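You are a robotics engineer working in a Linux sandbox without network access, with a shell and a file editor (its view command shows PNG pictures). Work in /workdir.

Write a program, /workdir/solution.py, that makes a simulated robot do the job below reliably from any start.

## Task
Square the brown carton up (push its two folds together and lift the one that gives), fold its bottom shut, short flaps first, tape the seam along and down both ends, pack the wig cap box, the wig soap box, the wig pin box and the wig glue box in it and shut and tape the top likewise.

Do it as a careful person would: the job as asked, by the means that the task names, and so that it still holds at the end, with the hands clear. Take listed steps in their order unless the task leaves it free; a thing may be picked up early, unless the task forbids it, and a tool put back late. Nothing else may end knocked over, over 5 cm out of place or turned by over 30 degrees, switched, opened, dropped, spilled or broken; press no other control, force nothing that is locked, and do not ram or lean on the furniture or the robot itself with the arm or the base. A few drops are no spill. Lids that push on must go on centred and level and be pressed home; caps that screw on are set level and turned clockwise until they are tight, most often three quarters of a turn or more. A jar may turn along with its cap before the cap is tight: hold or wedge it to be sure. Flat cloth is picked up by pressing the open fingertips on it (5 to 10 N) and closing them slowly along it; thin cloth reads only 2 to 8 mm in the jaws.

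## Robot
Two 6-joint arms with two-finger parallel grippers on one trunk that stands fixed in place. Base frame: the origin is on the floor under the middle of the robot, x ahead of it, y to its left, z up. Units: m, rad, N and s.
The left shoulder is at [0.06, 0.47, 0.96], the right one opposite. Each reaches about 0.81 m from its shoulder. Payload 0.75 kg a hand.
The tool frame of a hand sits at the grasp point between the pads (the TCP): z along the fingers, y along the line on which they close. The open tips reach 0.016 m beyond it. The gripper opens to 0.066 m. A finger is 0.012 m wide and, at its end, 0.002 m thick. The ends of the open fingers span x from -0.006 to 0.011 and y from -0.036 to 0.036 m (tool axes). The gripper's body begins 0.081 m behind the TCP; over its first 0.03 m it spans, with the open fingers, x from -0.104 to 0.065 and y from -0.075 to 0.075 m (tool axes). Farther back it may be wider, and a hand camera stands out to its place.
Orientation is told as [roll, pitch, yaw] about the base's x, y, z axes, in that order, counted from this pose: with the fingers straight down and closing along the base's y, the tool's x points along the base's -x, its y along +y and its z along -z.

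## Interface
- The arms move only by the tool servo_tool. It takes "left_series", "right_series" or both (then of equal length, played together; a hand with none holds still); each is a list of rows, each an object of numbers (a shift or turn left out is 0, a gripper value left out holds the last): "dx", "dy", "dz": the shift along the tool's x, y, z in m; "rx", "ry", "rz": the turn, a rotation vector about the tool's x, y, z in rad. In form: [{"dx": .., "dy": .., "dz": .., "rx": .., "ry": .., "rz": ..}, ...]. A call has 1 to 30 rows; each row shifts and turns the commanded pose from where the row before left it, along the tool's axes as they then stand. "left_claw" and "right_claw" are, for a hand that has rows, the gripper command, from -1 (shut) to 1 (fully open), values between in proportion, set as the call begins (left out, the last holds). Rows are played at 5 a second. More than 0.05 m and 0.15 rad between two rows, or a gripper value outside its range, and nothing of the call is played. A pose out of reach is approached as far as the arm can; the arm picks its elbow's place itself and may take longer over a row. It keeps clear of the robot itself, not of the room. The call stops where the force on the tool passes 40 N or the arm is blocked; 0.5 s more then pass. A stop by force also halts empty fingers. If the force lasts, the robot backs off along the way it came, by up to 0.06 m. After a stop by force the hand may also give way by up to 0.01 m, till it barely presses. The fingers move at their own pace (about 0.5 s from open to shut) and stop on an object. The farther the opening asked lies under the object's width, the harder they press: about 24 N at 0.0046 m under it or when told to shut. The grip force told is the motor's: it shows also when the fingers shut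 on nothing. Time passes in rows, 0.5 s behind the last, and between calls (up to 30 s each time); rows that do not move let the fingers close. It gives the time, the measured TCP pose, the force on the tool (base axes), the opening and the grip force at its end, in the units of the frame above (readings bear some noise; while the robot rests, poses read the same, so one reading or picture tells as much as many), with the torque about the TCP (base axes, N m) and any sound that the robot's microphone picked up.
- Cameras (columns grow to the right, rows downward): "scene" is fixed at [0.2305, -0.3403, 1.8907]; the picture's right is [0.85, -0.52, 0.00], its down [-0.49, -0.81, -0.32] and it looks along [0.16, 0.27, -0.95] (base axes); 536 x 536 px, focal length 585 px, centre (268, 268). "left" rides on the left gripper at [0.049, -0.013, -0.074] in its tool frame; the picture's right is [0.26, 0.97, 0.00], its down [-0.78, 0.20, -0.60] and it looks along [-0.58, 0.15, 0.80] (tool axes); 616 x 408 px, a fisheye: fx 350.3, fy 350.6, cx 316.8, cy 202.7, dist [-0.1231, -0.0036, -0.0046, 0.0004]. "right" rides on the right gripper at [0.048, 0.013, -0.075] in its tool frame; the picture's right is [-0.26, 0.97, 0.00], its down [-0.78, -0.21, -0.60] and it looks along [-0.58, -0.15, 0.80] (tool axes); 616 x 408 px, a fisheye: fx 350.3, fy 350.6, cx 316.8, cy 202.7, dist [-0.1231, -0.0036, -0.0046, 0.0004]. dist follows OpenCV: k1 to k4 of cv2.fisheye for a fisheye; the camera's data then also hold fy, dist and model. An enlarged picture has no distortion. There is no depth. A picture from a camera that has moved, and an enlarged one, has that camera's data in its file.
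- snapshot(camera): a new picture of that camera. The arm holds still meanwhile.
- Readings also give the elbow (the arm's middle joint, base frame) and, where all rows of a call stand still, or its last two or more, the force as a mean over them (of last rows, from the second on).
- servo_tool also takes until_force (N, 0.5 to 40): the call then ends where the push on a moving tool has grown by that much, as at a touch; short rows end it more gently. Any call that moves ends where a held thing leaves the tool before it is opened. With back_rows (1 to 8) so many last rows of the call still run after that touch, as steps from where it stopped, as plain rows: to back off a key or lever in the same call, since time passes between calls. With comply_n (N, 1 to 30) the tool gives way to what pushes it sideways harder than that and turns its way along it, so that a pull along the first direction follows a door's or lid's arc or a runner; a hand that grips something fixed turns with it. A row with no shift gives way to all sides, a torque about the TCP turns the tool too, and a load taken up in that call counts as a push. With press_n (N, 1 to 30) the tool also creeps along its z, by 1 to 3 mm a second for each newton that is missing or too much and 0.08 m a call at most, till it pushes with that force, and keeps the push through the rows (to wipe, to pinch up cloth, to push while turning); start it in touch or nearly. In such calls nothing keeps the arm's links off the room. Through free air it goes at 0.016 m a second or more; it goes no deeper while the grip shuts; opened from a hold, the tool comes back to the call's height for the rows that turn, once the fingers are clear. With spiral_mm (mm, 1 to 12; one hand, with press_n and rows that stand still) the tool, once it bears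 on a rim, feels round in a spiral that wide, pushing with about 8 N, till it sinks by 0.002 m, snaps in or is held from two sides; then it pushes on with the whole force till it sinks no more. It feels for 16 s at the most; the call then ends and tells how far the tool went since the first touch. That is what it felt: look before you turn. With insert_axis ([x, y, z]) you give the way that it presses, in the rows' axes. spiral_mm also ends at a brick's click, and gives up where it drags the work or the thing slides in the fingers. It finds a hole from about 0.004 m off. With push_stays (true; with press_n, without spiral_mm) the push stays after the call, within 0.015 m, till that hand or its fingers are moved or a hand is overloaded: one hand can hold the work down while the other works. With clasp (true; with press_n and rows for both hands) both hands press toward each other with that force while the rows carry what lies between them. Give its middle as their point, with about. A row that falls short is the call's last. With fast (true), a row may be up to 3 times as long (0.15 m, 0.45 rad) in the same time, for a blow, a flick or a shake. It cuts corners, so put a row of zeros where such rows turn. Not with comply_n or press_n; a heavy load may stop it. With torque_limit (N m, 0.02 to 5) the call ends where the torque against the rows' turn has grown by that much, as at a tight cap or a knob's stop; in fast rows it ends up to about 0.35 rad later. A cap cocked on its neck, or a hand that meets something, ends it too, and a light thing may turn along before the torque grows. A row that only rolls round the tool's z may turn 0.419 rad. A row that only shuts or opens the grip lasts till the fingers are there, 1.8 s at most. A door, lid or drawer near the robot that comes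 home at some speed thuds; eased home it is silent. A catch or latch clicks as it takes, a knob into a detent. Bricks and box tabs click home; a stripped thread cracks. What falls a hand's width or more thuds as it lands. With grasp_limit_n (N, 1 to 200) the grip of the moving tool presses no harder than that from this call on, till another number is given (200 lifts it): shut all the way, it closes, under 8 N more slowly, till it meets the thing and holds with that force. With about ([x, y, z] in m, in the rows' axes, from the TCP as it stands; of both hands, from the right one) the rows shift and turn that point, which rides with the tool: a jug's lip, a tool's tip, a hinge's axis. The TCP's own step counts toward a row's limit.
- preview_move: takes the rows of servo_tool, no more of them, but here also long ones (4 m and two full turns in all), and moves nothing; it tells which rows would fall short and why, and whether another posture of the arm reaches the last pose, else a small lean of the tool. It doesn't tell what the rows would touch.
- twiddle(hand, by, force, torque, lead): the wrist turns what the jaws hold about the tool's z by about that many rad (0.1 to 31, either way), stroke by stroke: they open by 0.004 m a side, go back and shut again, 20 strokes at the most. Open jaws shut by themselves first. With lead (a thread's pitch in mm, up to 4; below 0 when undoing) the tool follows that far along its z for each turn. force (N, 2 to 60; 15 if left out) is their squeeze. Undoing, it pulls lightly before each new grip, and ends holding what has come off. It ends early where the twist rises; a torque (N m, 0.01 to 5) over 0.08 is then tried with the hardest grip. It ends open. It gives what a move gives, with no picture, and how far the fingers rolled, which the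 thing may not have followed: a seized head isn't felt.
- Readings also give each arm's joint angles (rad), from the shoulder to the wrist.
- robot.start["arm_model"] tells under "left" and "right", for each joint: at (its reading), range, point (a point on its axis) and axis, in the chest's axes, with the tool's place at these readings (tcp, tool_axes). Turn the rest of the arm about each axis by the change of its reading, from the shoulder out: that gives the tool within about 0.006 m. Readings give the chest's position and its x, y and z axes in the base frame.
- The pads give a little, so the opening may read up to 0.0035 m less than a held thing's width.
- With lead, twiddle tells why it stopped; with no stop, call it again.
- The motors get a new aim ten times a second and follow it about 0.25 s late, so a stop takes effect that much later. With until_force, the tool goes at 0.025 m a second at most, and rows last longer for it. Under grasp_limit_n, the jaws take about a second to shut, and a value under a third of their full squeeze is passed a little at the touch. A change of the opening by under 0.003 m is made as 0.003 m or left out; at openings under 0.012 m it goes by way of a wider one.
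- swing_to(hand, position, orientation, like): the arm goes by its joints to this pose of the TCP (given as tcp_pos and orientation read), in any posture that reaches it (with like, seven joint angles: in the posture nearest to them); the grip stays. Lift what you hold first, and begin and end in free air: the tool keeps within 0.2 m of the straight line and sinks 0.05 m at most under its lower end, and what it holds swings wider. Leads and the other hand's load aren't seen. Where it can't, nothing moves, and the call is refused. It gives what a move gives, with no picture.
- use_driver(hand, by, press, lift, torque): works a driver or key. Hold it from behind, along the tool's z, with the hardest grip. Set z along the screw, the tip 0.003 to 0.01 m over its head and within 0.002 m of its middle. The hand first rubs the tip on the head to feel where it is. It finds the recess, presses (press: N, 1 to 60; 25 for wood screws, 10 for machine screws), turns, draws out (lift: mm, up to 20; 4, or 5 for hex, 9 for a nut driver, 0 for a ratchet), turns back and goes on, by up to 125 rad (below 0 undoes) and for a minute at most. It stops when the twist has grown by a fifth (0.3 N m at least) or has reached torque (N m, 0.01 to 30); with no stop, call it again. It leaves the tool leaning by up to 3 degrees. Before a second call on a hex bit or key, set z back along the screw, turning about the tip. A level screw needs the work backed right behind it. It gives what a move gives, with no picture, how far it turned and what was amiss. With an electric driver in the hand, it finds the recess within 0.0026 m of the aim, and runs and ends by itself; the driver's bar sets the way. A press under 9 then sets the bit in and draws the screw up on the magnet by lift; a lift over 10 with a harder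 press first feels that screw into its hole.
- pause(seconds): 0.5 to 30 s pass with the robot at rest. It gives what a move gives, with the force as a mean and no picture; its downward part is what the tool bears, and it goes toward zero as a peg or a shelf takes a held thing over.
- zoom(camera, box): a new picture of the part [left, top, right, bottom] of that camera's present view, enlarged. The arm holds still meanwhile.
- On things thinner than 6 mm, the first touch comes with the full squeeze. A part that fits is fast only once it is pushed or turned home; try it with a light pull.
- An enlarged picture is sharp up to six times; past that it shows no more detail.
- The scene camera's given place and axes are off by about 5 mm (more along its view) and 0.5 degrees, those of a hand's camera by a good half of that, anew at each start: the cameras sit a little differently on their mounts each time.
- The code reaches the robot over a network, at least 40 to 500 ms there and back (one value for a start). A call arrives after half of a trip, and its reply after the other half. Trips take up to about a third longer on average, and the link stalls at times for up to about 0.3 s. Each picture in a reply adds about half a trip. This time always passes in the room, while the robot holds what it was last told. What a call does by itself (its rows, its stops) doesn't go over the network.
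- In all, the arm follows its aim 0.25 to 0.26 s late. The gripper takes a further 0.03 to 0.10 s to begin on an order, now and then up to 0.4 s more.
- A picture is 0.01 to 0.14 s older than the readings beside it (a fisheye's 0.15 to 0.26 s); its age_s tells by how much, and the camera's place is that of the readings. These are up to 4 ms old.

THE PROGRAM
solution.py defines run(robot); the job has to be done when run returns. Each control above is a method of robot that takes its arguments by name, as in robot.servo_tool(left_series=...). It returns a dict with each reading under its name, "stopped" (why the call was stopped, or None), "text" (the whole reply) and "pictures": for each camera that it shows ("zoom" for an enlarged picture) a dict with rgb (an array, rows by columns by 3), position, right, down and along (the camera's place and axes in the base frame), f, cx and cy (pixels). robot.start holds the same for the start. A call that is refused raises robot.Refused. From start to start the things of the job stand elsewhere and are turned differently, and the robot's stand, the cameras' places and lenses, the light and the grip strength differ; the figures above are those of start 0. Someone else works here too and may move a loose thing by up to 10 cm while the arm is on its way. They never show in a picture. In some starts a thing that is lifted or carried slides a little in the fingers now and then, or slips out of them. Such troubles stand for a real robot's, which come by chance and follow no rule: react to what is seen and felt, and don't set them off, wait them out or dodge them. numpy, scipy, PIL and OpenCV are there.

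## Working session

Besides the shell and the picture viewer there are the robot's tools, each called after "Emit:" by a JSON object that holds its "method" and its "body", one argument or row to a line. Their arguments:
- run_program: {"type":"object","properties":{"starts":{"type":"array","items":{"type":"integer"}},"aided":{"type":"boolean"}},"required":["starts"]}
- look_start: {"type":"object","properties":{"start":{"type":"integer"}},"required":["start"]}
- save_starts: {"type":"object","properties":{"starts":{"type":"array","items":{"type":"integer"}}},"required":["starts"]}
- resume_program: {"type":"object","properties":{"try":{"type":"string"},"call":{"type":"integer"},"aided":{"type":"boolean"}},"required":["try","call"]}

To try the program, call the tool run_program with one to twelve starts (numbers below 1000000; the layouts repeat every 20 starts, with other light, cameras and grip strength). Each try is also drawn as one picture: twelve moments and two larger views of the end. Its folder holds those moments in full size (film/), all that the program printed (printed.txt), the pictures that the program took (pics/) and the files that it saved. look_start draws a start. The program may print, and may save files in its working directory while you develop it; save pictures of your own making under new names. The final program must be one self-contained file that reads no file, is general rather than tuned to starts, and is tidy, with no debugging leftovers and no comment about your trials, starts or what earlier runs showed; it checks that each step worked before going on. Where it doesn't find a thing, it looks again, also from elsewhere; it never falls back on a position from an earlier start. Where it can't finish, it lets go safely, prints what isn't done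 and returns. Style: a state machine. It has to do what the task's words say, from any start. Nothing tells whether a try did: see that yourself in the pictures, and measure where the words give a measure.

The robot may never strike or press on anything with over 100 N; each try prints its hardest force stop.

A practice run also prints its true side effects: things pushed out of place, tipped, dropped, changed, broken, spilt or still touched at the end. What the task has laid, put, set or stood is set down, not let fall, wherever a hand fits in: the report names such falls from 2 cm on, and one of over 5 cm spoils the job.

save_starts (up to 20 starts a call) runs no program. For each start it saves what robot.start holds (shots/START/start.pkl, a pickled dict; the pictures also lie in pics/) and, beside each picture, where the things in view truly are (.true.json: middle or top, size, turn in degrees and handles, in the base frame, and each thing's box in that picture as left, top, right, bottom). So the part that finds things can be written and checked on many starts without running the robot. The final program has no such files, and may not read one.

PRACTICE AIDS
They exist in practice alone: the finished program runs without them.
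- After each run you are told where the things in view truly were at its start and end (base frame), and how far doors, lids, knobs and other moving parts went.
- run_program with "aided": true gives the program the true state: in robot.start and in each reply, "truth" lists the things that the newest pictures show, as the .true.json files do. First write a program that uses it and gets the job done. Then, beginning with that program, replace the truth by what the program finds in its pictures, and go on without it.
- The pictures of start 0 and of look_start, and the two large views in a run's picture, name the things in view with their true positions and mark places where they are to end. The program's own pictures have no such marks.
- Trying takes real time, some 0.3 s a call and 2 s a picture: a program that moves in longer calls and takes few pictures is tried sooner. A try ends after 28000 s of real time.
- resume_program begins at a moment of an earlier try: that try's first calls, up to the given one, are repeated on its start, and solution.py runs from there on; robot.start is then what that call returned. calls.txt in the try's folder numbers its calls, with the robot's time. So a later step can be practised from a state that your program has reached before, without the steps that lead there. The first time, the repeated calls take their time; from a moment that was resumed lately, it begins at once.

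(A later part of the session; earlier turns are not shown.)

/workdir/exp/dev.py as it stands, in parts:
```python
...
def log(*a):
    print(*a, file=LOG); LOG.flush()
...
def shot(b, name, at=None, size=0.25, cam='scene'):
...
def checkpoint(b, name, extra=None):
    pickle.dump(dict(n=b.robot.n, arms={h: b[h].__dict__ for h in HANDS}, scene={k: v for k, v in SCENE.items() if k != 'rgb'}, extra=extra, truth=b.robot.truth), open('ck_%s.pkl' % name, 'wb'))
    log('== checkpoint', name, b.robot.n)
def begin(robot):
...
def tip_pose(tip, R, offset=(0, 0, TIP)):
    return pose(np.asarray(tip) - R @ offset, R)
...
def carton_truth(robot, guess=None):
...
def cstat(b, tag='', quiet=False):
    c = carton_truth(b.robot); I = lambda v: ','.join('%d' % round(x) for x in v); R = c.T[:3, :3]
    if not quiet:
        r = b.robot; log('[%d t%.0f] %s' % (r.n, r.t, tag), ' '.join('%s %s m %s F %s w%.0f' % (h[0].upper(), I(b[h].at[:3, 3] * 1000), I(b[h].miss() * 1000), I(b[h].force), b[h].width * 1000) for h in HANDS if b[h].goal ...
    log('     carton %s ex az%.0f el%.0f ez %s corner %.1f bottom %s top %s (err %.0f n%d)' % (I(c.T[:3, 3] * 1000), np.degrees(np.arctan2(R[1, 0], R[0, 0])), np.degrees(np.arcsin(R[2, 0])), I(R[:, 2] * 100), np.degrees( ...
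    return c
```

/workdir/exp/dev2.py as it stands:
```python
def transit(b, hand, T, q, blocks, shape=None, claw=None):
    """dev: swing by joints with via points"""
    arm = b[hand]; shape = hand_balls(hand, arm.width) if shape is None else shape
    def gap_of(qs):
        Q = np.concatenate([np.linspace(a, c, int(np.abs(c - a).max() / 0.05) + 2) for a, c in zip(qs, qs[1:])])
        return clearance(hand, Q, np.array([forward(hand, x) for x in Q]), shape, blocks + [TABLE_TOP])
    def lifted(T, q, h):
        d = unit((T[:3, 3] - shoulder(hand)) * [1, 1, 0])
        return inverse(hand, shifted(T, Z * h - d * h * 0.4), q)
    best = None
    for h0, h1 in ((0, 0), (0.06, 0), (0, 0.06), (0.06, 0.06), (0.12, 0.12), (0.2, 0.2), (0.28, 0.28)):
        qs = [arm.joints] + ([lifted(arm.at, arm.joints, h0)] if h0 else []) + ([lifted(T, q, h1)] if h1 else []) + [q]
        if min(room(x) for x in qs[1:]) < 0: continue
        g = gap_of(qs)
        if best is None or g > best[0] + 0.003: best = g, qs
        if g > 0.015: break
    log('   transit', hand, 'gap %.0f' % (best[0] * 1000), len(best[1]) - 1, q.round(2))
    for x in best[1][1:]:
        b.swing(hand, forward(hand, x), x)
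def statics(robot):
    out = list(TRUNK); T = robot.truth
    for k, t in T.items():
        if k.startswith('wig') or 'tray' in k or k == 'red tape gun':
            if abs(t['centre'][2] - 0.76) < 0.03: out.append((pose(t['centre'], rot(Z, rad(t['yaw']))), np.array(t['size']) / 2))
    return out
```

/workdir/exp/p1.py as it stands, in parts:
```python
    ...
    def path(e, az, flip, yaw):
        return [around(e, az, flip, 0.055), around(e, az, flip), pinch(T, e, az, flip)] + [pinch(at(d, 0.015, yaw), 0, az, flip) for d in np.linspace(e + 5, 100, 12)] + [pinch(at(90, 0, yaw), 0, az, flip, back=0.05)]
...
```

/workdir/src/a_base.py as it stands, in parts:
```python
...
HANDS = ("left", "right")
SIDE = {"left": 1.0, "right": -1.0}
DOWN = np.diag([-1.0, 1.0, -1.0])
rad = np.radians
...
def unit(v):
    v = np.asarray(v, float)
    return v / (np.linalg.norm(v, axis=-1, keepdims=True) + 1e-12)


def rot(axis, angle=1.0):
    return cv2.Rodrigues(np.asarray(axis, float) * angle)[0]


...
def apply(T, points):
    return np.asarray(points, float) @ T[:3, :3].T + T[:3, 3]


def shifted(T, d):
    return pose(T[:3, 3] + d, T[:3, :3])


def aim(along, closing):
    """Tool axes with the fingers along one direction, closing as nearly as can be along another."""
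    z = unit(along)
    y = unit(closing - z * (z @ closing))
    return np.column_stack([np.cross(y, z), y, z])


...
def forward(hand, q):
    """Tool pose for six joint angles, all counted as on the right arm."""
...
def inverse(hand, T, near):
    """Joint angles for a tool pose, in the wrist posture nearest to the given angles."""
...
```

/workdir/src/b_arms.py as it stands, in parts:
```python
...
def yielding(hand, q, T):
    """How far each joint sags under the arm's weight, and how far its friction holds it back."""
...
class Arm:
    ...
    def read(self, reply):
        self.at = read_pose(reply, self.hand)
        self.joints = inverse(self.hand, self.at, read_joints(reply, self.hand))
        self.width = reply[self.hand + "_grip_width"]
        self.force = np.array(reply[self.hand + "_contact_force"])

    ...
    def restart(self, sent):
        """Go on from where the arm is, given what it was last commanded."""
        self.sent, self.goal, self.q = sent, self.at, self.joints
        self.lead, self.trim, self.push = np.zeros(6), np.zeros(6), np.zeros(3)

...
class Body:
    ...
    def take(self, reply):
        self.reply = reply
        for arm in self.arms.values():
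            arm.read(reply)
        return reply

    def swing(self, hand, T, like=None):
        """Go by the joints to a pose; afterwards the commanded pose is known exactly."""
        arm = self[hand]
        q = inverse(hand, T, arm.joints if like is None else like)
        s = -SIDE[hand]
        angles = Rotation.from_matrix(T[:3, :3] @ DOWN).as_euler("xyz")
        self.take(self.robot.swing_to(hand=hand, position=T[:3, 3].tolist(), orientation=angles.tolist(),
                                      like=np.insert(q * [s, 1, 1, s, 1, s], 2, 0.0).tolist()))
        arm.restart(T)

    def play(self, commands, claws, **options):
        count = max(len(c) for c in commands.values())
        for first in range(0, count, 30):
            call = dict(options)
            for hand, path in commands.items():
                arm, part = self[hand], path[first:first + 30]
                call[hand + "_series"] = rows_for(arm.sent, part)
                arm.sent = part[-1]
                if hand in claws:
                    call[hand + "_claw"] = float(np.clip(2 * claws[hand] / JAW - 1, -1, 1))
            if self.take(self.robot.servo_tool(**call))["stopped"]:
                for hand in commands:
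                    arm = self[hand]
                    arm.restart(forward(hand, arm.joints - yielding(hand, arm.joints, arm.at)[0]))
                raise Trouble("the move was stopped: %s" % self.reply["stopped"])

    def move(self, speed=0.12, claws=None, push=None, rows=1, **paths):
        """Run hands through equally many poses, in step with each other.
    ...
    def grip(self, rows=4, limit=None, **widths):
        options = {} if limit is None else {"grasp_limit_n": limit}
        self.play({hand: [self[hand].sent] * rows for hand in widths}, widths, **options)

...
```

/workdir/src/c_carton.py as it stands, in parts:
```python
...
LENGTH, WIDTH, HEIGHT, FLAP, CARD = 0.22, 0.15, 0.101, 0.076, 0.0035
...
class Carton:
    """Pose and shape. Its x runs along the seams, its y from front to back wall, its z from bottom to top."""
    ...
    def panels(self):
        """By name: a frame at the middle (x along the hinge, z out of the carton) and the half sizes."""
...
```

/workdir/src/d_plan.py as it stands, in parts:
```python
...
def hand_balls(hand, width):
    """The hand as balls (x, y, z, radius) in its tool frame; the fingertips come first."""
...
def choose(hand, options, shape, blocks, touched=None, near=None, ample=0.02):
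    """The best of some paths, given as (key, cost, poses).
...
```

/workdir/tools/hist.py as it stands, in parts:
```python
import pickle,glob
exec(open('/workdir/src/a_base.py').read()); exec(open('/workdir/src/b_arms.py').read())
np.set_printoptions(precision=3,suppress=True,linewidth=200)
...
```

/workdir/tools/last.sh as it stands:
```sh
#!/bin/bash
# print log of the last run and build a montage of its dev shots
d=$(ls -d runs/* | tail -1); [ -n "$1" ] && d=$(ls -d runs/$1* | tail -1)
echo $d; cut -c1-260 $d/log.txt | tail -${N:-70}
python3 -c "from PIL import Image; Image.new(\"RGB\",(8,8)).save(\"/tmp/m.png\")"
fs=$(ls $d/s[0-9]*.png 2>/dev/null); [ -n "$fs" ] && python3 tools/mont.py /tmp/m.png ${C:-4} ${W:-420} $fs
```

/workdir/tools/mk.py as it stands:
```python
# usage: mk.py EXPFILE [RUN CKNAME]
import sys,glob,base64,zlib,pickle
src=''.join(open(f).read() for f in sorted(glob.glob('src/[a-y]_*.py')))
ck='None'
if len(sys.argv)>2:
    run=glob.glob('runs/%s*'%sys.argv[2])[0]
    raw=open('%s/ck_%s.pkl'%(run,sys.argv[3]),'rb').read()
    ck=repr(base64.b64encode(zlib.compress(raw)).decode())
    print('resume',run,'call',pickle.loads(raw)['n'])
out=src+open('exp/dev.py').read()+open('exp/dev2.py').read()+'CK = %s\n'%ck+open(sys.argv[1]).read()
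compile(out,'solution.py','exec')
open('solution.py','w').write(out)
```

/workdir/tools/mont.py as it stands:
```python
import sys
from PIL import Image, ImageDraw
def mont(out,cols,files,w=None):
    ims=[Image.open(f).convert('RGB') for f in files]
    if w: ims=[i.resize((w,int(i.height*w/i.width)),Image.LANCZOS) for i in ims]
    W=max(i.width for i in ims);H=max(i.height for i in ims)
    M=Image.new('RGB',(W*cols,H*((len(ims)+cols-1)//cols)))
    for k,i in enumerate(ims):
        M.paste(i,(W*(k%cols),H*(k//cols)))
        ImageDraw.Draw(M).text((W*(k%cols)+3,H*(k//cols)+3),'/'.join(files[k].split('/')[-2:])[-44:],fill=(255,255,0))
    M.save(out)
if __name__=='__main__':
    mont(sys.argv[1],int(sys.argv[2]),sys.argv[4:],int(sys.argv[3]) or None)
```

View /tmp/m.png

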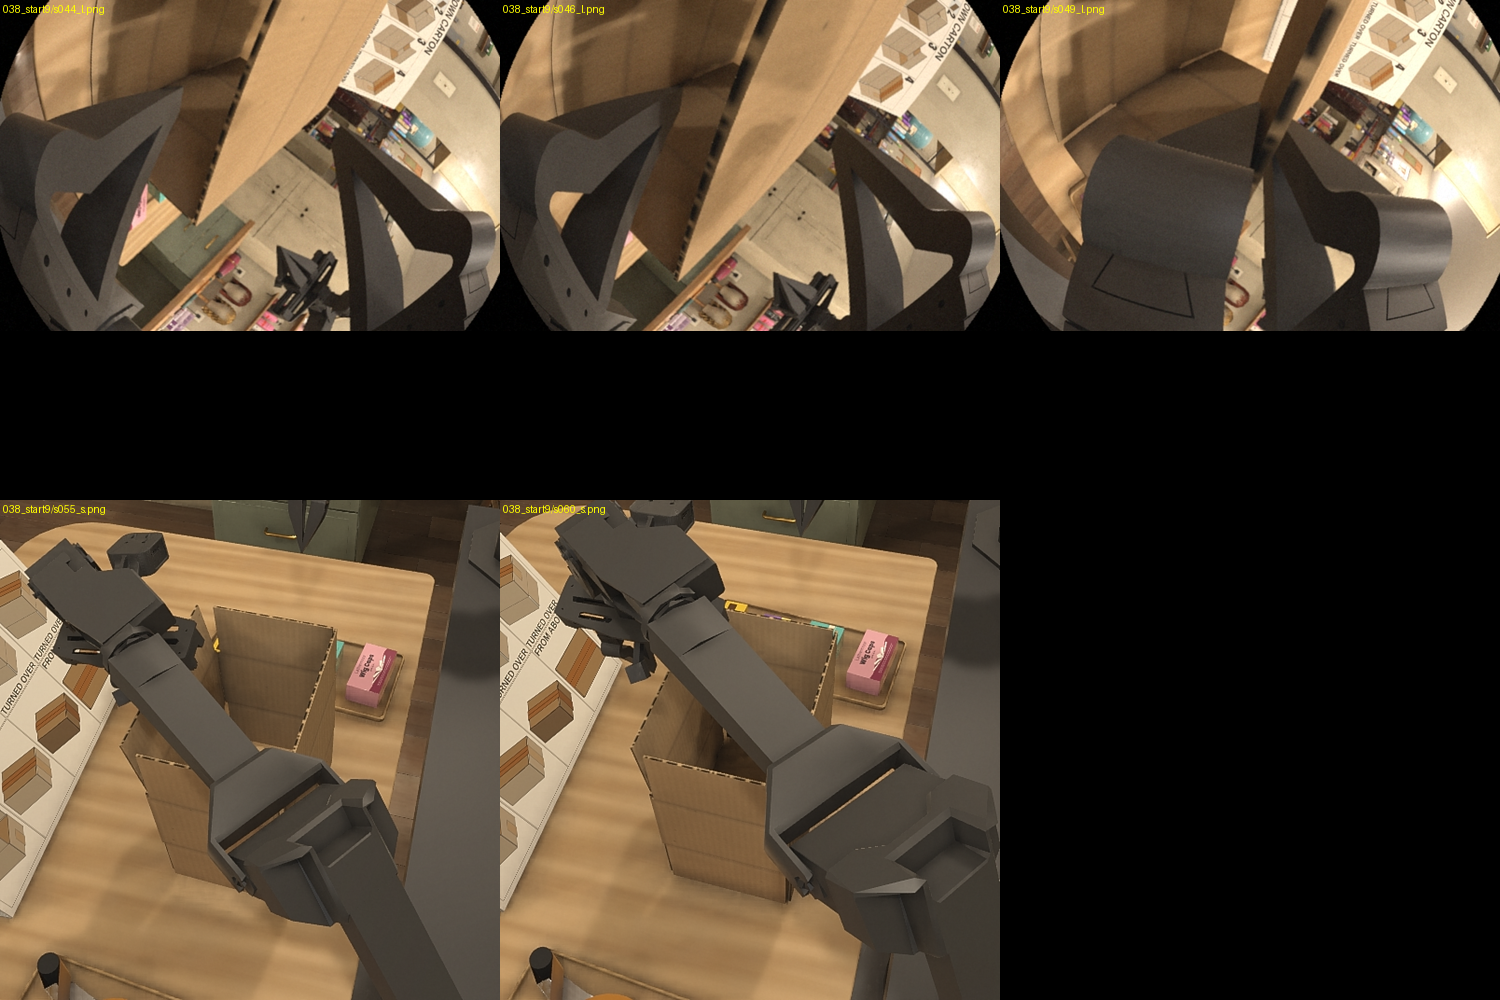

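```bash
cd /workdir
cat > exp/f1.py <<'EOF'
def on_flap(K, wall, end, deg, r, off=0.0, s=0.0):
    k = Carton(K.T, K.corner, np.full(8, rad(deg))); P, h = k.panels()[wall, end]
    return apply(P, [s, r - FLAP / 2, CARD / 2 + off])
def run(robot):
    b, T0 = begin(robot); robot = b.robot
    robot.snapshot(camera='scene'); carton_truth(robot, T0); k = cstat(b); T = k.T; t = unit(T[:3, 0] * [1, 1, 0])
    S = statics(robot); P = k.panels()
    def tool(h, deg, flip, r=0.06, off=0.002):
        lean = rad(np.interp(deg, (0, 90, 130), (35, 25, 15))); o = SIDE[h] * t
        return tip_pose(on_flap(k, h, 'bottom', deg, r, off), aim(-Z * np.cos(lean) - o * np.sin(lean), flip * t))
    ways = {}
    for h in HANDS:
        opts = [(f, 0, [tool(h, 0, f, off=0.03)] + [tool(h, d, f) for d in range(0, 131, 10)]) for f in (1, -1)]
        w = ways[h] = choose(h, opts, hand_balls(h, 0), S + [P['front', 'bottom'], P['back', 'bottom']], None, b[h].joints)
        log(h, w.key, w.cost, w.gap, w.q[0], w.q[-1])
    b.grip(left=0, right=0)
    for h in HANDS: transit(b, h, ways[h].path[0], ways[h].q[0], S + list(P.values()))
    def go(a, c):
        b.move(0.06, **{h: [tool(h, d, ways[h].key) for d in np.linspace(a, c, 4)[1:]] for h in HANDS}); cstat(b, 'short %d' % c)
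    robot.snapshot(camera='scene')
    go(0, 0); go(0, 45); go(45, 90); go(90, 45); go(45, 20); go(20, 115); go(115, 50); go(50, 133)
    shot(b, 's', k.T[:3, 3] + 0.05 * Z, 0.25); robot.snapshot(camera='scene')
    go(133, 60); go(60, 133)
    robot.pause(seconds=15); cstat(b)
    go(133, 100); go(100, 60)
    b.move(**{h: shifted(b[h].goal, 0.06 * Z + 0.06 * SIDE[h] * t) for h in HANDS})
    robot.pause(seconds=10); k = cstat(b)
    shot(b, 's', k.T[:3, 3] + 0.05 * Z, 0.25); robot.snapshot(camera='scene')
    checkpoint(b, 'short', k.T)
EOF
python3 tools/mk.py exp/f1.py 038 legs
```

```text
resume runs/038_start9 call 61
```

Emit:
{"method": "resume_program", "body": {
  "try": "038_start9",
  "call": 61,
  "aided": true
}}

```text
start 9: the program ran to its end; ended at 162 s after 25 calls; force stops 0; side effects: none; picture: runs/039_start9/film.png
truly, at the start (base frame, m): brown carton middle [0.4, 0.165, 0.742], turned -90.0 degrees; wig cap box middle [0.278, -0.202, 0.761], turned -97.0 degrees; brown carton inside top [0.355, 0.165, 0.818], turned -90.0 degrees; wig soap box middle [0.364, -0.209, 0.76], turned -95.0 degrees; wig pin box middle [0.446, -0.216, 0.758], turned -94.0 degrees; wig glue box middle [0.517, -0.222, 0.759], turned -92.0 degrees; brown carton left bottom flap middle [0.315, 0.2, 0.748], turned to 0.0 degrees (shut 90.0, open 0.0); brown carton front bottom flap middle [0.311, 0.165, 0.742], turned to 0.0 degrees (shut 90.0, open 0.0); brown carton left wall middle [0.4, 0.2, 0.748], turned to 2.0 degrees (shut 90.0, open 0.0); brown carton back bottom flap middle [0.311, 0.015, 0.751], turned to 0.0 degrees (shut 90.0, open 0.0); order tray middle [0.398, -0.212, 0.745], turned -95.0 degrees; brown carton back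 wall middle [0.4, 0.015, 0.751], turned to 178.0 degrees (shut 90.0, open 0.0); brown carton left top flap middle [0.485, 0.2, 0.748], turned to 0.0 degrees (shut 90.0, open 0.0); brown carton front top flap middle [0.489, 0.165, 0.742], turned to 0.0 degrees (shut 90.0, open 0.0); brown carton back top flap middle [0.489, 0.015, 0.751], turned to 0.0 degrees (shut 90.0, open 0.0); red tape gun middle [0.401, 0.418, 0.773], turned -4.0 degrees
truly, at the end (base frame, m): brown carton middle [0.308, 0.095, 0.866], turned -87.0 degrees; wig cap box middle [0.278, -0.202, 0.761], turned -97.0 degrees; brown carton inside top [0.385, 0.099, 0.911], turned -87.0 degrees; wig soap box middle [0.364, -0.209, 0.76], turned -95.0 degrees; wig pin box middle [0.446, -0.216, 0.758], turned -94.0 degrees; wig glue box middle [0.517, -0.222, 0.759], turned -92.0 degrees; brown carton right bottom flap middle [0.39, 0.021, 0.921], turned to 78.7 degrees (shut 90.0, open 0.0); brown carton left bottom flap middle [0.379, 0.171, 0.924], turned to 73.6 degrees (shut 90.0, open 0.0); brown carton right wall middle [0.39, -0.016, 0.866], turned to 87.4 degrees (shut 90.0, open 0.0); brown carton front bottom flap middle [0.308, 0.095, 0.955], turned to -0.3 degrees (shut 90.0, open 0.0); brown carton left wall middle [0.379, 0.207, 0.866], turned to 87.4 degrees (shut 90.0, open 0.0); brown carton back bottom flap middle [0.467, 0.097, 0.955], turned to -8.4 degrees (shut 90.0, open 0.0); brown carton back wall middle [0.462, 0.096, 0.866], turned to 92.6 degrees (shut 90.0, open 0.0); brown carton right top flap middle [0.39, -0.016, 0.782], turned to 0.0 degrees (shut 90.0, open 0.0); brown carton left top flap middle [0.379, 0.207, 0.782], turned to -0.0 degrees (shut 90.0, open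 0.0); brown carton front top flap middle [0.308, 0.095, 0.778], turned to 0.6 degrees (shut 90.0, open 0.0)
truly, parts that move: brown carton left bottom flap turns from 90 (shut) to 0 (open) degrees: 0 at the start, 0 to 122.3 on the way, 73.6 at the end; brown carton front bottom flap turns from 90 (shut) to 0 (open) degrees: 0 at the start, -0.7 to 0.2 on the way, -0.3 at the end; brown carton left wall turns from 90 (shut) to 0 (open) degrees: 2 at the start, 2 to 93.1 on the way, 87.4 at the end; brown carton back bottom flap turns from 90 (shut) to 0 (open) degrees: 0 at the start, -24.5 to 0 on the way, -8.4 at the end; brown carton back wall turns from 90 (shut) to 0 (open) degrees: 178 at the start, 86.9 to 178 on the way, 92.6 at the end; brown carton left top flap turns from 90 (shut) to 0 (open) degrees: 0 at the start, 0 to 0 on the way, -0 at the end; brown carton front top flap turns from 90 (shut) to 0 (open) degrees: 0 at the start, 0 to 2.1 on the way, 0.6 at the end; brown carton back top flap turns from 90 (shut) to 0 (open) degrees: 0 at the start, -0.4 to 0.7 on the way, 0.7 at the end
```

```bash
cd /workdir; N=45 C=2 W=600 tools/last.sh
```

```text
runs/039_start9
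[62 t104]  L 455,119,1033 m 0,0,1 F -1,0,-10 w30 R 398,-210,991 m -2,0,1 F 5,3,-3 w0
     carton 382,93,866 ex az91 el0 ez 0,0,-100 corner 88.4 bottom 0,0,-7,0 top 1,0,0,0 (err 1 n11)
left 1 12.533035205020918 -0.004539309242814286 [-0.3313 -0.0067  1.9531 -0.6632  1.0686 -0.0547] [-0.68    0.2998  1.7661 -0.2524  0.9214 -0.557 ]
right -1 12.136113216105485 -0.0036407404583899353 [ 0.7386  0.3116  1.5181  0.554   0.9557 -2.6608] [ 0.9389  0.7782  0.9438  0.1672  1.2135 -2.2596]
   transit left gap 28 2 [-0.33 -0.01  1.95 -0.66  1.07 -0.05]
   transit right gap 28 1 [ 0.74  0.31  1.52  0.55  0.96 -2.66]
[68 t112] short 0 L 380,218,986 m 0,1,-1 F -12,6,-2 w0 R 383,-32,985 m 0,-1,-1 F -14,-15,-5 w0
     carton 382,94,866 ex az91 el-0 ez 0,0,-100 corner 88.3 bottom 0,0,-7,1 top 1,0,0,0 (err 1 n11)
[69 t114] short 45 L 382,177,971 m 3,4,-1 F -13,13,-2 w0 R 389,8,972 m 5,-5,0 F -13,-20,-2 w0
     carton 385,96,866 ex az93 el-0 ez 0,0,-100 corner 87.9 bottom 0,40,-7,44 top 1,0,0,0 (err 1 n11)
[70 t115] short 90 L 382,152,936 m 3,1,4 F -5,8,4 w0 R 388,32,936 m 4,-2,5 F -12,-21,1 w0
     carton 385,96,866 ex az93 el0 ez 0,0,-100 corner 87.4 bottom 0,81,-7,89 top 1,0,0,0 (err 1 n11)
[71 t117] short 45 L 380,172,972 m 0,-1,0 F 13,-9,-1 w0 R 384,14,973 m 0,1,1 F 18,22,3 w0
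     carton 383,96,866 ex az93 el0 ez 0,0,-100 corner 87.4 bottom 0,43,-7,47 top 2,0,0,0 (err 1 n11)
[72 t118] short 20 L 379,196,985 m -1,0,1 F 12,-9,-1 w0 R 384,-10,985 m 0,1,0 F 17,18,2 w0
     carton 383,96,866 ex az93 el0 ez 0,0,-100 corner 87.4 bottom 0,40,-7,44 top 2,0,0,0 (err 1 n11)
[73 t121] short 115 L 381,153,910 m 2,-1,3 F -8,8,3 w0 R 385,32,910 m 1,0,4 F -16,-23,-1 w0
     carton 384,97,866 ex az93 el-0 ez 0,0,-100 corner 87.4 bottom -1,106,-7,116 top 1,0,0,0 (err 1 n11)
[74 t123] short 50 L 380,169,970 m 1,0,1 F 13,-9,-1 w0 R 384,18,967 m 0,1,-1 F 19,24,3 w0
     carton 383,96,866 ex az93 el0 ez 0,0,-100 corner 87.3 bottom -1,54,-7,59 top 1,0,0,0 (err 1 n11)
[75 t125] short 133 L 382,159,897 m 2,-3,7 F -10,10,4 w0 R 384,27,897 m 0,4,6 F -14,-20,1 w0
     carton 384,98,866 ex az93 el-0 ez 0,0,-100 corner 87.4 bottom -1,120,-7,130 top 1,0,0,0 (err 1 n11)
[78 t128] short 60 L 378,162,961 m -1,-1,0 F 13,-9,-2 w0 R 384,24,961 m 0,0,0 F 18,23,2 w0
     carton 384,96,866 ex az93 el0 ez 0,0,-100 corner 87.5 bottom -1,64,-8,70 top 1,0,0,0 (err 1 n11)
[79 t130] short 133 L 382,161,896 m 2,-1,6 F -8,7,6 w0 R 384,27,896 m 0,3,6 F -7,-10,5 w0
     carton 384,97,866 ex az93 el-0 ez 0,0,-100 corner 87.3 bottom -1,122,-8,130 top 1,0,0,0 (err 1 n11)
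[80 t146]  L 382,161,896 m 2,-1,6 F -8,7,6 w0 R 384,27,896 m 0,3,6 F -7,-10,5 w0
     carton 385,97,866 ex az93 el-0 ez 0,0,-100 corner 87.3 bottom 0,122,-8,130 top 1,0,1,0 (err 1 n11)
[81 t147] short 100 L 379,151,923 m 0,0,2 F 12,-10,-1 w0 R 384,37,923 m 0,2,1 F 15,21,2 w0
     carton 385,96,866 ex az93 el-0 ez 0,0,-100 corner 87.4 bottom 0,93,-8,102 top 1,0,1,0 (err 1 n11)
[82 t148] short 60 L 378,162,962 m -2,-1,1 F 12,-9,-1 w0 R 384,25,962 m 0,1,1 F 17,22,2 w0
     carton 385,96,866 ex az93 el-0 ez 0,0,-100 corner 87.4 bottom 0,74,-8,79 top 1,0,1,0 (err 1 n11)
[84 t161]  L 379,222,1021 m 0,0,0 F -1,-1,-10 w0 R 386,-34,1020 m 1,2,0 F 16,18,4 w0
     carton 385,96,866 ex az93 el-0 ez 0,0,-100 corner 87.4 bottom 0,74,-8,79 top 1,0,1,0 (err 1 n11)
== checkpoint short 86
```

```bash
cd /workdir
cat > exp/f2.py <<'EOF'
def on_flap(K, wall, end, deg, r, off=0.0, s=0.0):
    k = Carton(K.T, K.corner, np.full(8, rad(deg))); P, h = k.panels()[wall, end]
    return apply(P, [s, r - FLAP / 2, CARD / 2 + off])
def run(robot):
    b, T0 = begin(robot); robot = b.robot
    robot.snapshot(camera='scene'); carton_truth(robot, T0); k = cstat(b); T = k.T; t = unit(T[:3, 0] * [1, 1, 0]); n = np.cross(Z, t)
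    S = statics(robot); P = k.panels(); W = dict(left='back', right='front')
    def tool(h, deg, flip, r=0.056, off=0.002):
        lean = rad(42); o = SIDE[h] * t; out = -SIDE[h] * n
        R = rot(np.cross(Z, out), rad(np.interp(deg, (0, 90), (15, 0)))) @ aim(-Z * np.cos(lean) - o * np.sin(lean), flip * n)
        return tip_pose(on_flap(k, W[h], 'bottom', deg, r, off), R)
    ways = {}
    for h in HANDS:
        opts = [(f, 0, [shifted(tool(h, -8, f, off=0.025), 0.05 * Z)] + [tool(h, -8, f, off=0.025)] + [tool(h, d, f) for d in range(0, 101, 10)]) for f in (1, -1)]
        opts = [(f, 3 * (path[-1][2, 0] > 0) , path) for f, _, path in opts]
        w = ways[h] = choose(h, opts, hand_balls(h, 0), S, None, b[h].joints)
        log(h, w.key, w.cost, w.gap, w.q[0], w.q[-1], w.path[-1][:3, 0])
    for h in HANDS: transit(b, h, ways[h].path[0], ways[h].q[0], S + list(P.values()))
    b.move(**{h: ways[h].path[1] for h in HANDS})
    def go(a, c):
        b.move(0.06, **{h: [tool(h, d, ways[h].key) for d in np.linspace(a, c, 4)[1:]] for h in HANDS}); cstat(b, 'long %d' % c)
    robot.snapshot(camera='scene')
    go(0, 0); go(0, 30); go(30, 60); go(60, 90); go(90, 100); go(100, 110)
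    shot(b, 's', k.T[:3, 3] + 0.05 * Z, 0.25); shot(b, 'l', cam='left'); robot.snapshot(camera='scene')
    go(110, 40); go(40, 105)
    robot.pause(seconds=30); cstat(b)
    go(105, 40)
    b.move(**{h: shifted(b[h].goal, 0.05 * Z + 0.06 * SIDE[h] * t) for h in HANDS})
    robot.pause(seconds=10); k = cstat(b)
    shot(b, 's', k.T[:3, 3] + 0.05 * Z, 0.25); shot(b, 'l', cam='left'); robot.snapshot(camera='scene')
    checkpoint(b, 'long', k.T)
EOF
python3 tools/mk.py exp/f2.py 039 short
```

```text
resume runs/039_start9 call 86
```

Emit:
{"method": "resume_program", "body": {
  "try": "039_start9",
  "call": 86,
  "aided": true
}}

```text
start 9: the program ran to its end; ended at 226 s after 23 calls; force stops 0; side effects: none; picture: runs/040_start9/film.png
truly, at the start (base frame, m): brown carton middle [0.4, 0.165, 0.742], turned -90.0 degrees; wig cap box middle [0.278, -0.202, 0.761], turned -97.0 degrees; brown carton inside top [0.355, 0.165, 0.818], turned -90.0 degrees; wig soap box middle [0.364, -0.209, 0.76], turned -95.0 degrees; wig pin box middle [0.446, -0.216, 0.758], turned -94.0 degrees; wig glue box middle [0.517, -0.222, 0.759], turned -92.0 degrees; brown carton left bottom flap middle [0.315, 0.2, 0.748], turned to 0.0 degrees (shut 90.0, open 0.0); brown carton front bottom flap middle [0.311, 0.165, 0.742], turned to 0.0 degrees (shut 90.0, open 0.0); brown carton left wall middle [0.4, 0.2, 0.748], turned to 2.0 degrees (shut 90.0, open 0.0); brown carton back bottom flap middle [0.311, 0.015, 0.751], turned to 0.0 degrees (shut 90.0, open 0.0); order tray middle [0.398, -0.212, 0.745], turned -95.0 degrees; brown carton back wall middle [0.4, 0.015, 0.751], turned to 178.0 degrees (shut 90.0, open 0.0); brown carton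 left top flap middle [0.485, 0.2, 0.748], turned to 0.0 degrees (shut 90.0, open 0.0); brown carton front top flap middle [0.489, 0.165, 0.742], turned to 0.0 degrees (shut 90.0, open 0.0); brown carton back top flap middle [0.489, 0.015, 0.751], turned to 0.0 degrees (shut 90.0, open 0.0); red tape gun middle [0.401, 0.418, 0.773], turned -4.0 degrees
truly, at the end (base frame, m): brown carton middle [0.221, 0.054, 0.866], turned -80.0 degrees; wig cap box middle [0.278, -0.202, 0.761], turned -97.0 degrees; brown carton inside top [0.297, 0.068, 0.911], turned -80.0 degrees; wig soap box middle [0.364, -0.209, 0.76], turned -95.0 degrees; wig pin box middle [0.446, -0.216, 0.758], turned -94.0 degrees; wig glue box middle [0.517, -0.222, 0.759], turned -92.0 degrees; brown carton back bottom flap middle [0.381, 0.075, 0.954], turned to -11.7 degrees (shut 90.0, open 0.0); brown carton right bottom flap middle [0.312, -0.009, 0.92], turned to 78.5 degrees (shut 90.0, open 0.0); brown carton front bottom flap middle [0.221, 0.054, 0.955], turned to -0.9 degrees (shut 90.0, open 0.0); brown carton left bottom flap middle [0.283, 0.138, 0.924], turned to 73.4 degrees (shut 90.0, open 0.0); brown carton back wall middle [0.373, 0.073, 0.866], turned to 92.9 degrees (shut 90.0, open 0.0); brown carton right wall middle [0.316, -0.046, 0.866], turned to 87.1 degrees (shut 90.0, open 0.0); brown carton left wall middle [0.278, 0.174, 0.866], turned to 87.1 degrees (shut 90.0, open 0.0); brown carton back top flap middle [0.379, 0.074, 0.777], turned to -10.1 degrees (shut 90.0, open 0.0); brown carton right top flap middle [0.315, -0.047, 0.781], turned to -0.6 degrees (shut 90.0, open 0.0); brown carton front top flap middle [0.221, 0.055, 0.778], turned to 1.2 degrees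 (shut 90.0, open 0.0)
truly, parts that move: brown carton left bottom flap turns from 90 (shut) to 0 (open) degrees: 0 at the start, 0 to 122.3 on the way, 73.4 at the end; brown carton front bottom flap turns from 90 (shut) to 0 (open) degrees: 0 at the start, -0.9 to 0.2 on the way, -0.9 at the end; brown carton left wall turns from 90 (shut) to 0 (open) degrees: 2 at the start, 2 to 88.4 on the way, 87.1 at the end; brown carton back bottom flap turns from 90 (shut) to 0 (open) degrees: 0 at the start, -24.6 to 0.9 on the way, -11.7 at the end; brown carton back wall turns from 90 (shut) to 0 (open) degrees: 178 at the start, 91.6 to 178 on the way, 92.9 at the end; brown carton left top flap turns from 90 (shut) to 0 (open) degrees: 0 at the start, 0 to 0.6 on the way, 0.6 at the end; brown carton front top flap turns from 90 (shut) to 0 (open) degrees: 0 at the start, 0 to 5.6 on the way, 1.2 at the end; brown carton back top flap turns from 90 (shut) to 0 (open) degrees: 0 at the start, -23.2 to 3.8 on the way, -10.1 at the end
```

```bash
cd /workdir; N=45 C=2 W=600 tools/last.sh
```

```text
runs/040_start9
[87 t161]  L 379,222,1021 m 0,0,0 F -1,-1,-10 w0 R 386,-34,1020 m 1,2,0 F 16,18,4 w0
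     carton 385,96,866 ex az93 el-0 ez 0,0,-100 corner 87.4 bottom 0,74,-8,79 top 1,0,1,0 (err 1 n10)
left -1 0.8373751271974033 0.18797659124954624 [-0.4478  0.6111  0.9518 -0.7573  1.4249  1.0262] [-0.6019  0.3256  1.7828 -0.8904  0.7531  1.5049] [-0.0377  0.7422 -0.6691]
right 1 0.7207159357012323 0.12306470067417684 [ 1.1641  0.3447  1.3876  0.2028  0.657  -0.6704] [ 0.9375  0.6884  1.1596  0.6359  0.7924 -1.023 ] [ 0.0377 -0.7422 -0.6691]
   transit left gap 29 1 [-0.45  0.61  0.95 -0.76  1.42  1.03]
   transit right gap 17 1 [ 1.16  0.34  1.39  0.2   0.66 -0.67]
[92 t168] long 0 L 468,106,986 m 0,-1,2 F 21,-10,0 w0 R 302,84,983 m 0,0,-1 F -10,-18,-2 w0
     carton 348,85,866 ex az77 el-0 ez 0,0,-100 corner 87.3 bottom -1,73,-8,78 top 1,0,1,0 (err 1 n10)
[93 t170] long 30 L 440,105,981 m 1,-1,2 F 18,-8,2 w0 R 331,85,978 m 0,-1,-1 F -12,-19,-4 w0
     carton 332,79,866 ex az83 el0 ez 0,0,-100 corner 87.1 bottom -1,73,-8,78 top 1,0,0,0 (err 1 n10)
[94 t171] long 60 L 422,106,983 m 7,2,23 F 16,-6,13 w0 R 353,86,959 m -1,-1,-1 F -14,-21,-3 w0
     carton 324,80,866 ex az83 el0 ez 0,0,-100 corner 87.5 bottom -1,73,1,79 top 6,0,-5,0 (err 1 n10)
[95 t172] long 90 L 410,106,949 m 5,2,17 F 10,-2,6 w0 R 364,90,952 m -1,3,20 F -16,-17,9 w0
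     carton 304,70,866 ex az95 el0 ez 0,0,-100 corner 87.1 bottom -1,73,-6,79 top 1,0,-1,0 (err 1 n10)
[96 t173] long 100 L 413,106,946 m 8,2,24 F 6,4,26 w0 R 367,92,953 m 3,4,30 F 5,7,24 w0
     carton 307,70,867 ex az96 el0 ez 0,0,-100 corner 87.1 bottom -1,73,-6,79 top 1,0,0,0 (err 1 n10)
[97 t174] long 110 L 417,106,947 m 10,1,34 F -2,9,32 w0 R 370,93,953 m 8,5,39 F 14,14,29 w0
     carton 311,71,866 ex az96 el-0 ez 0,0,-100 corner 87.1 bottom -1,73,-4,79 top 1,0,4,0 (err 1 n10)
[101 t178] long 40 L 430,106,972 m 0,0,-2 F -15,8,-3 w0 R 340,86,973 m 0,0,-1 F 15,21,-1 w0
     carton 305,70,866 ex az96 el0 ez 0,0,-100 corner 87.1 bottom -1,73,-5,78 top 1,0,0,0 (err 1 n10)
[102 t179] long 105 L 415,105,934 m 9,1,16 F 12,-1,18 w0 R 364,90,940 m 0,3,22 F 2,2,20 w0
     carton 286,62,866 ex az99 el0 ez -5,-1,-100 corner 87.1 bottom -1,73,-24,78 top 1,0,-23,0 (err 1 n10)
[103 t210]  L 415,105,934 m 9,1,16 F 12,-1,18 w0 R 364,90,940 m 0,3,22 F 2,2,20 w0
     carton 286,62,866 ex az99 el0 ez -4,-1,-100 corner 87.1 bottom -1,73,-25,78 top 1,0,-23,0 (err 1 n10)
[104 t212] long 40 L 429,106,974 m -1,0,0 F -15,8,-2 w0 R 340,86,974 m 0,0,0 F 14,22,1 w0
     carton 297,64,866 ex az100 el0 ez -1,0,-100 corner 87.1 bottom -1,73,-12,78 top 1,1,-10,0 (err 1 n10)
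[106 t224]  L 426,165,1025 m -1,-1,1 F 15,-8,0 w0 R 344,26,1023 m 1,0,-1 F 12,18,1 w0
     carton 297,64,866 ex az100 el0 ez -1,0,-100 corner 87.1 bottom -1,73,-12,78 top 1,1,-10,-1 (err 1 n10)
== checkpoint long 109
```

```bash
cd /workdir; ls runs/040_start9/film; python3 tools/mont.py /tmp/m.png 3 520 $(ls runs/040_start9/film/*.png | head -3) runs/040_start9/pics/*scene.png
```

```text
00_103s.png
01_109s.png
02_123s.png
03_130s.png
04_146s.png
05_161s.png
06_162s.png
07_167s.png
08_176s.png
09_210s.png
10_225s.png
11_226s.png
```

View /tmp/m.png

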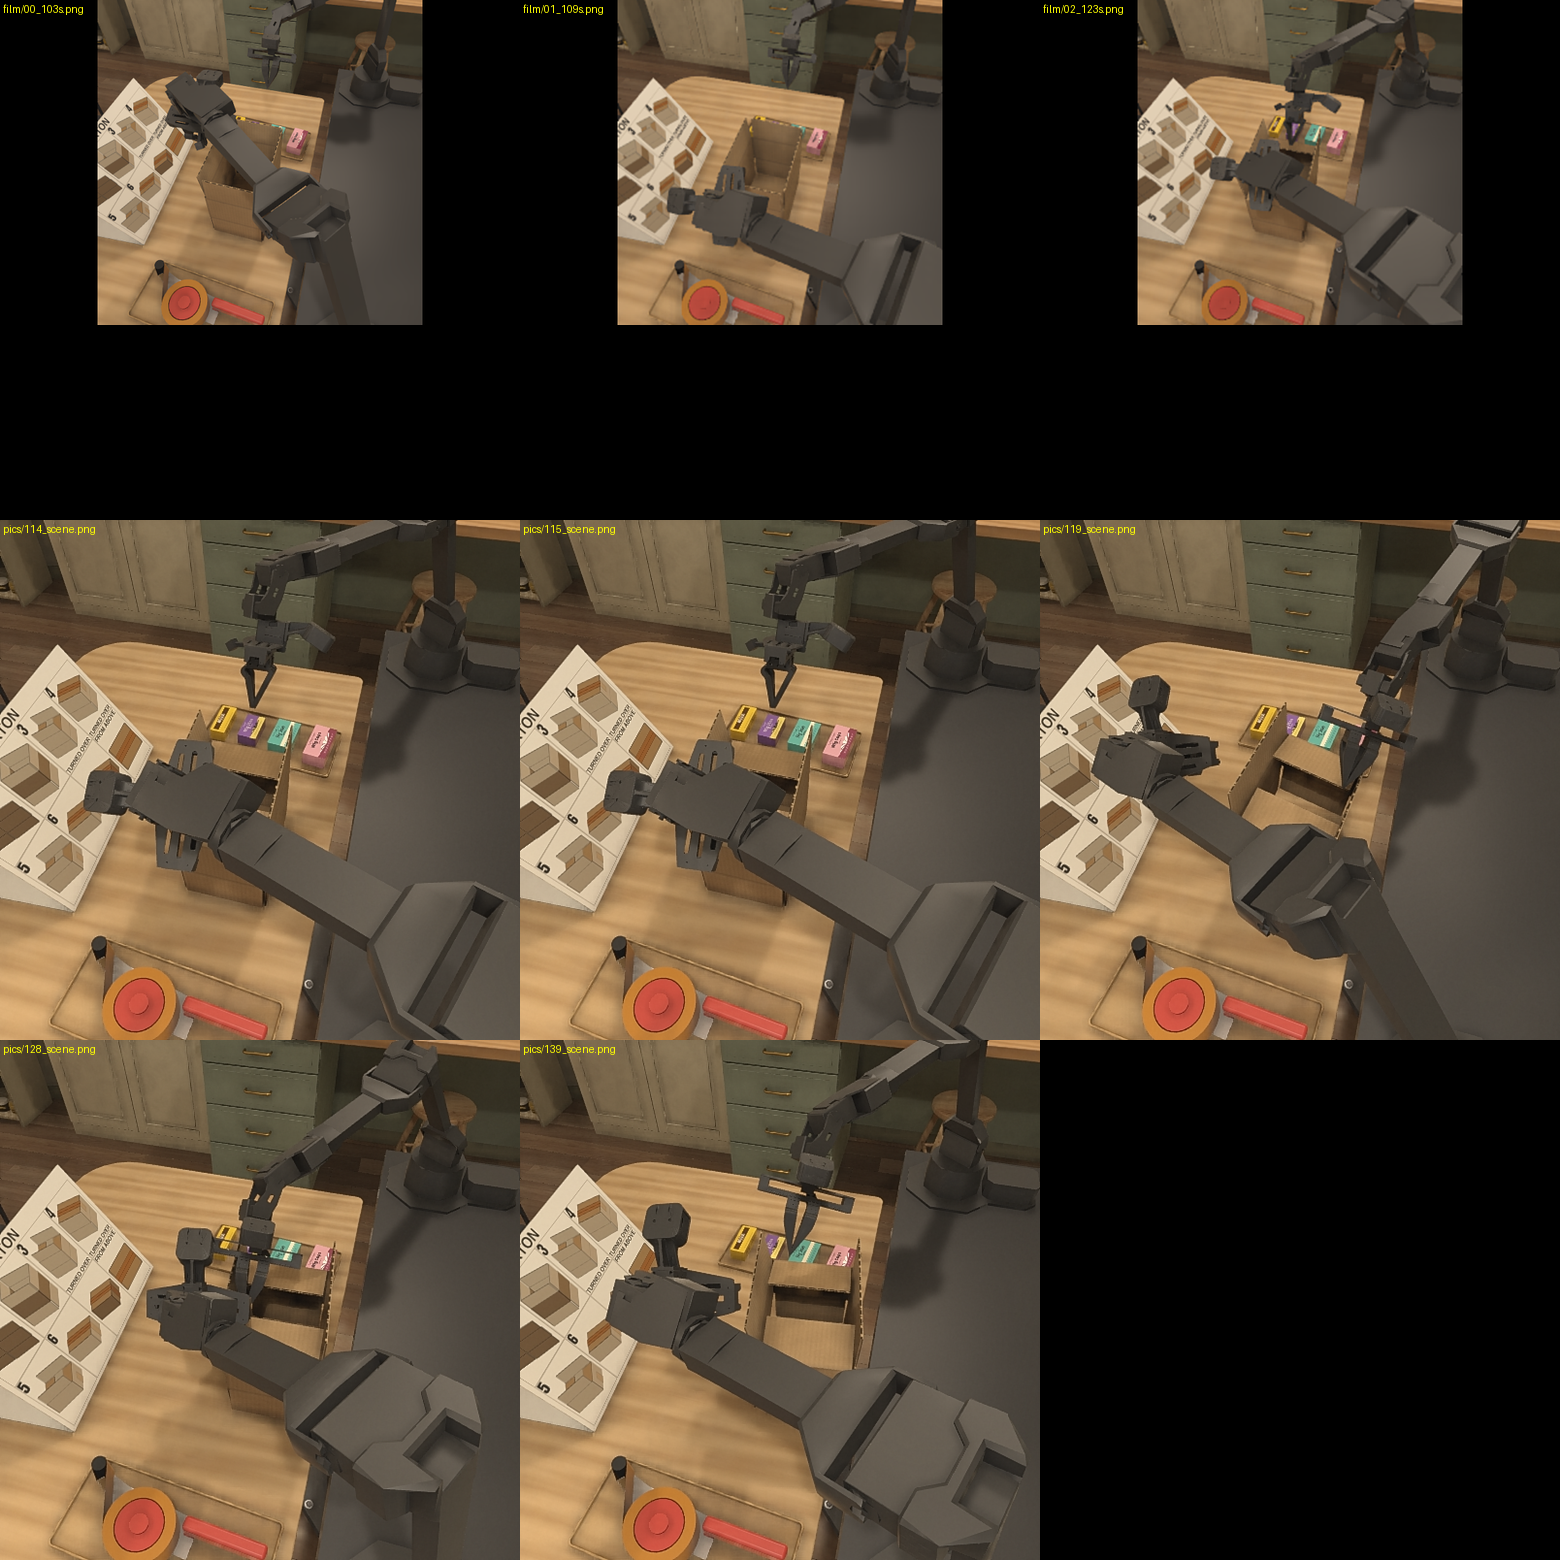

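```bash
cd /workdir; python3 - <<'EOF'
s=open('src/b_arms.py').read()
old=s[s.index("    def swing(self"):s.index("    def play(self")]
new='''    def swing(self, hand, T, like=None):
        """Go by the joints to a pose; afterwards the commanded pose is known exactly."""
        arm = self[hand]
        q = inverse(hand, T, arm.joints if like is None else like)
        sent = forward(hand, q - yielding(hand, q, T)[0])
        s = -SIDE[hand]
        angles = Rotation.from_matrix(sent[:3, :3] @ DOWN).as_euler("xyz")
        self.take(self.robot.swing_to(hand=hand, position=sent[:3, 3].tolist(), orientation=angles.tolist(),
                                      like=np.insert(q * [s, 1, 1, s, 1, s], 2, 0.0).tolist()))
        arm.restart(sent)

'''
open('src/b_arms.py','w').write(s.replace(old,new))
s=open('exp/dev2.py').read()
s=s.replace("if g > 0.015: break","if g > 0.04: break")
open('exp/dev2.py','w').write(s)
s=open('exp/f2.py').read()
s=s.replace("0.05 * Z)] + [tool(h, -8","0.075 * Z)] + [tool(h, -8")
open('exp/f2.py','w').write(s)
EOF
python3 tools/mk.py exp/f2.py 039 short
```

```text
resume runs/039_start9 call 86
```

Emit:
{"method": "resume_program", "body": {
  "try": "039_start9",
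  "call": 86,
  "aided": true
}}

```text
start 9: the program crashed; ended at 173 s after 9 calls; force stops 1, the hardest at 40 N; side effects: carton back bottom is still touched; carton front bottom is still touched; picture: runs/041_start9/film.png
truly, at the start (base frame, m): brown carton middle [0.4, 0.165, 0.742], turned -90.0 degrees; wig cap box middle [0.278, -0.202, 0.761], turned -97.0 degrees; brown carton inside top [0.355, 0.165, 0.818], turned -90.0 degrees; wig soap box middle [0.364, -0.209, 0.76], turned -95.0 degrees; wig pin box middle [0.446, -0.216, 0.758], turned -94.0 degrees; wig glue box middle [0.517, -0.222, 0.759], turned -92.0 degrees; brown carton left bottom flap middle [0.315, 0.2, 0.748], turned to 0.0 degrees (shut 90.0, open 0.0); brown carton front bottom flap middle [0.311, 0.165, 0.742], turned to 0.0 degrees (shut 90.0, open 0.0); brown carton left wall middle [0.4, 0.2, 0.748], turned to 2.0 degrees (shut 90.0, open 0.0); brown carton back bottom flap middle [0.311, 0.015, 0.751], turned to 0.0 degrees (shut 90.0, open 0.0); order tray middle [0.398, -0.212, 0.745], turned -95.0 degrees; brown carton back wall middle [0.4, 0.015, 0.751], turned to 178.0 degrees (shut 90.0, open 0.0); brown carton left top flap middle [0.485, 0.2, 0.748], turned to 0.0 degrees (shut 90.0, open 0.0); brown carton front top flap middle [0.489, 0.165, 0.742], turned to 0.0 degrees (shut 90.0, open 0.0); brown carton back top flap middle [0.489, 0.015, 0.751], turned to 0.0 degrees (shut 90.0, open 0.0); red tape gun middle [0.401, 0.418, 0.773], turned -4.0 degrees
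truly, at the end (base frame, m): brown carton middle [0.309, 0.107, 0.866], turned -86.0 degrees; wig cap box middle [0.278, -0.202, 0.761], turned -97.0 degrees; brown carton inside top [0.386, 0.113, 0.911], turned -86.0 degrees; wig soap box middle [0.364, -0.209, 0.76], turned -95.0 degrees; wig pin box middle [0.446, -0.216, 0.758], turned -94.0 degrees; wig glue box middle [0.517, -0.222, 0.759], turned -92.0 degrees; brown carton front bottom flap middle [0.315, 0.108, 0.955], turned to 8.5 degrees (shut 90.0, open 0.0); brown carton back bottom flap middle [0.456, 0.118, 0.955], turned to 10.3 degrees (shut 90.0, open 0.0); brown carton left bottom flap middle [0.38, 0.188, 0.924], turned to 74.2 degrees (shut 90.0, open 0.0); brown carton right bottom flap middle [0.392, 0.039, 0.921], turned to 78.7 degrees (shut 90.0, open 0.0); brown carton back wall middle [0.463, 0.118, 0.866], turned to 90.5 degrees (shut 90.0, open 0.0); brown carton right wall middle [0.395, 0.001, 0.866], turned to 89.5 degrees (shut 90.0, open 0.0); brown carton left wall middle [0.377, 0.224, 0.866], turned to 89.5 degrees (shut 90.0, open 0.0); brown carton front top flap middle [0.31, 0.107, 0.778], turned to 0.4 degrees (shut 90.0, open 0.0); brown carton back top flap middle [0.462, 0.118, 0.778], turned to 0.9 degrees (shut 90.0, open 0.0); brown carton right top flap middle [0.395, 0.001, 0.782], turned to 0.0 degrees (shut 90.0, open 0.0)
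truly, parts that move: brown carton left bottom flap turns from 90 (shut) to 0 (open) degrees: 0 at the start, 0 to 74.2 on the way, 74.2 at the end; brown carton front bottom flap turns from 90 (shut) to 0 (open) degrees: 0 at the start, -0.3 to 8.8 on the way, 8.5 at the end; brown carton left wall turns from 90 (shut) to 0 (open) degrees: 2 at the start, 2 to 89.6 on the way, 89.5 at the end; brown carton back bottom flap turns from 90 (shut) to 0 (open) degrees: 0 at the start, -8.4 to 11.9 on the way, 10.3 at the end; brown carton back wall turns from 90 (shut) to 0 (open) degrees: 178 at the start, 90.4 to 178 on the way, 90.5 at the end; brown carton left top flap turns from 90 (shut) to 0 (open) degrees: 0 at the start, 0 to 0 on the way, -0 at the end; brown carton front top flap turns from 90 (shut) to 0 (open) degrees: 0 at the start, 0 to 0.6 on the way, 0.4 at the end; brown carton back top flap turns from 90 (shut) to 0 (open) degrees: 0 at the start, 0 to 0.9 on the way, 0.9 at the end
Traceback (most recent call last):
  File "solution.py", line 631, in run
    go(0, 0); go(0, 30); go(30, 60); go(60, 90); go(90, 100); go(100, 110)
                         ~~^^^^^^^^
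  File "solution.py", line 629, in go
    b.move(0.06, **{h: [tool(h, d, ways[h].key) for d in np.linspace(a, c, 4)[1:]] for h in HANDS}); cstat(b, 'long %d' % c)
    ~~~~~~^^^^^^^^^^^^^^^^^^^^^^^^^^^^^^^^^^^^^^^^^^^^^^^^^^^^^^^^^^^^^^^^^^^^^^^^^^^^^^^^^^^^^^^^^
  File "solution.py", line 277, in move
    self.play(commands, claws or {})
    ~~~~~~~~~^^^^^^^^^^^^^^^^^^^^^^^
  File "solution.py", line 245, in play
    raise Trouble("the move was stopped: %s" % self.reply["stopped"])
<run_path>.Trouble: the move was stopped: stopped in row 3 (right hand): the force on the tool passed its limit at 40 N (the readings are from after the stop); the commanded pose is now the measured one
```

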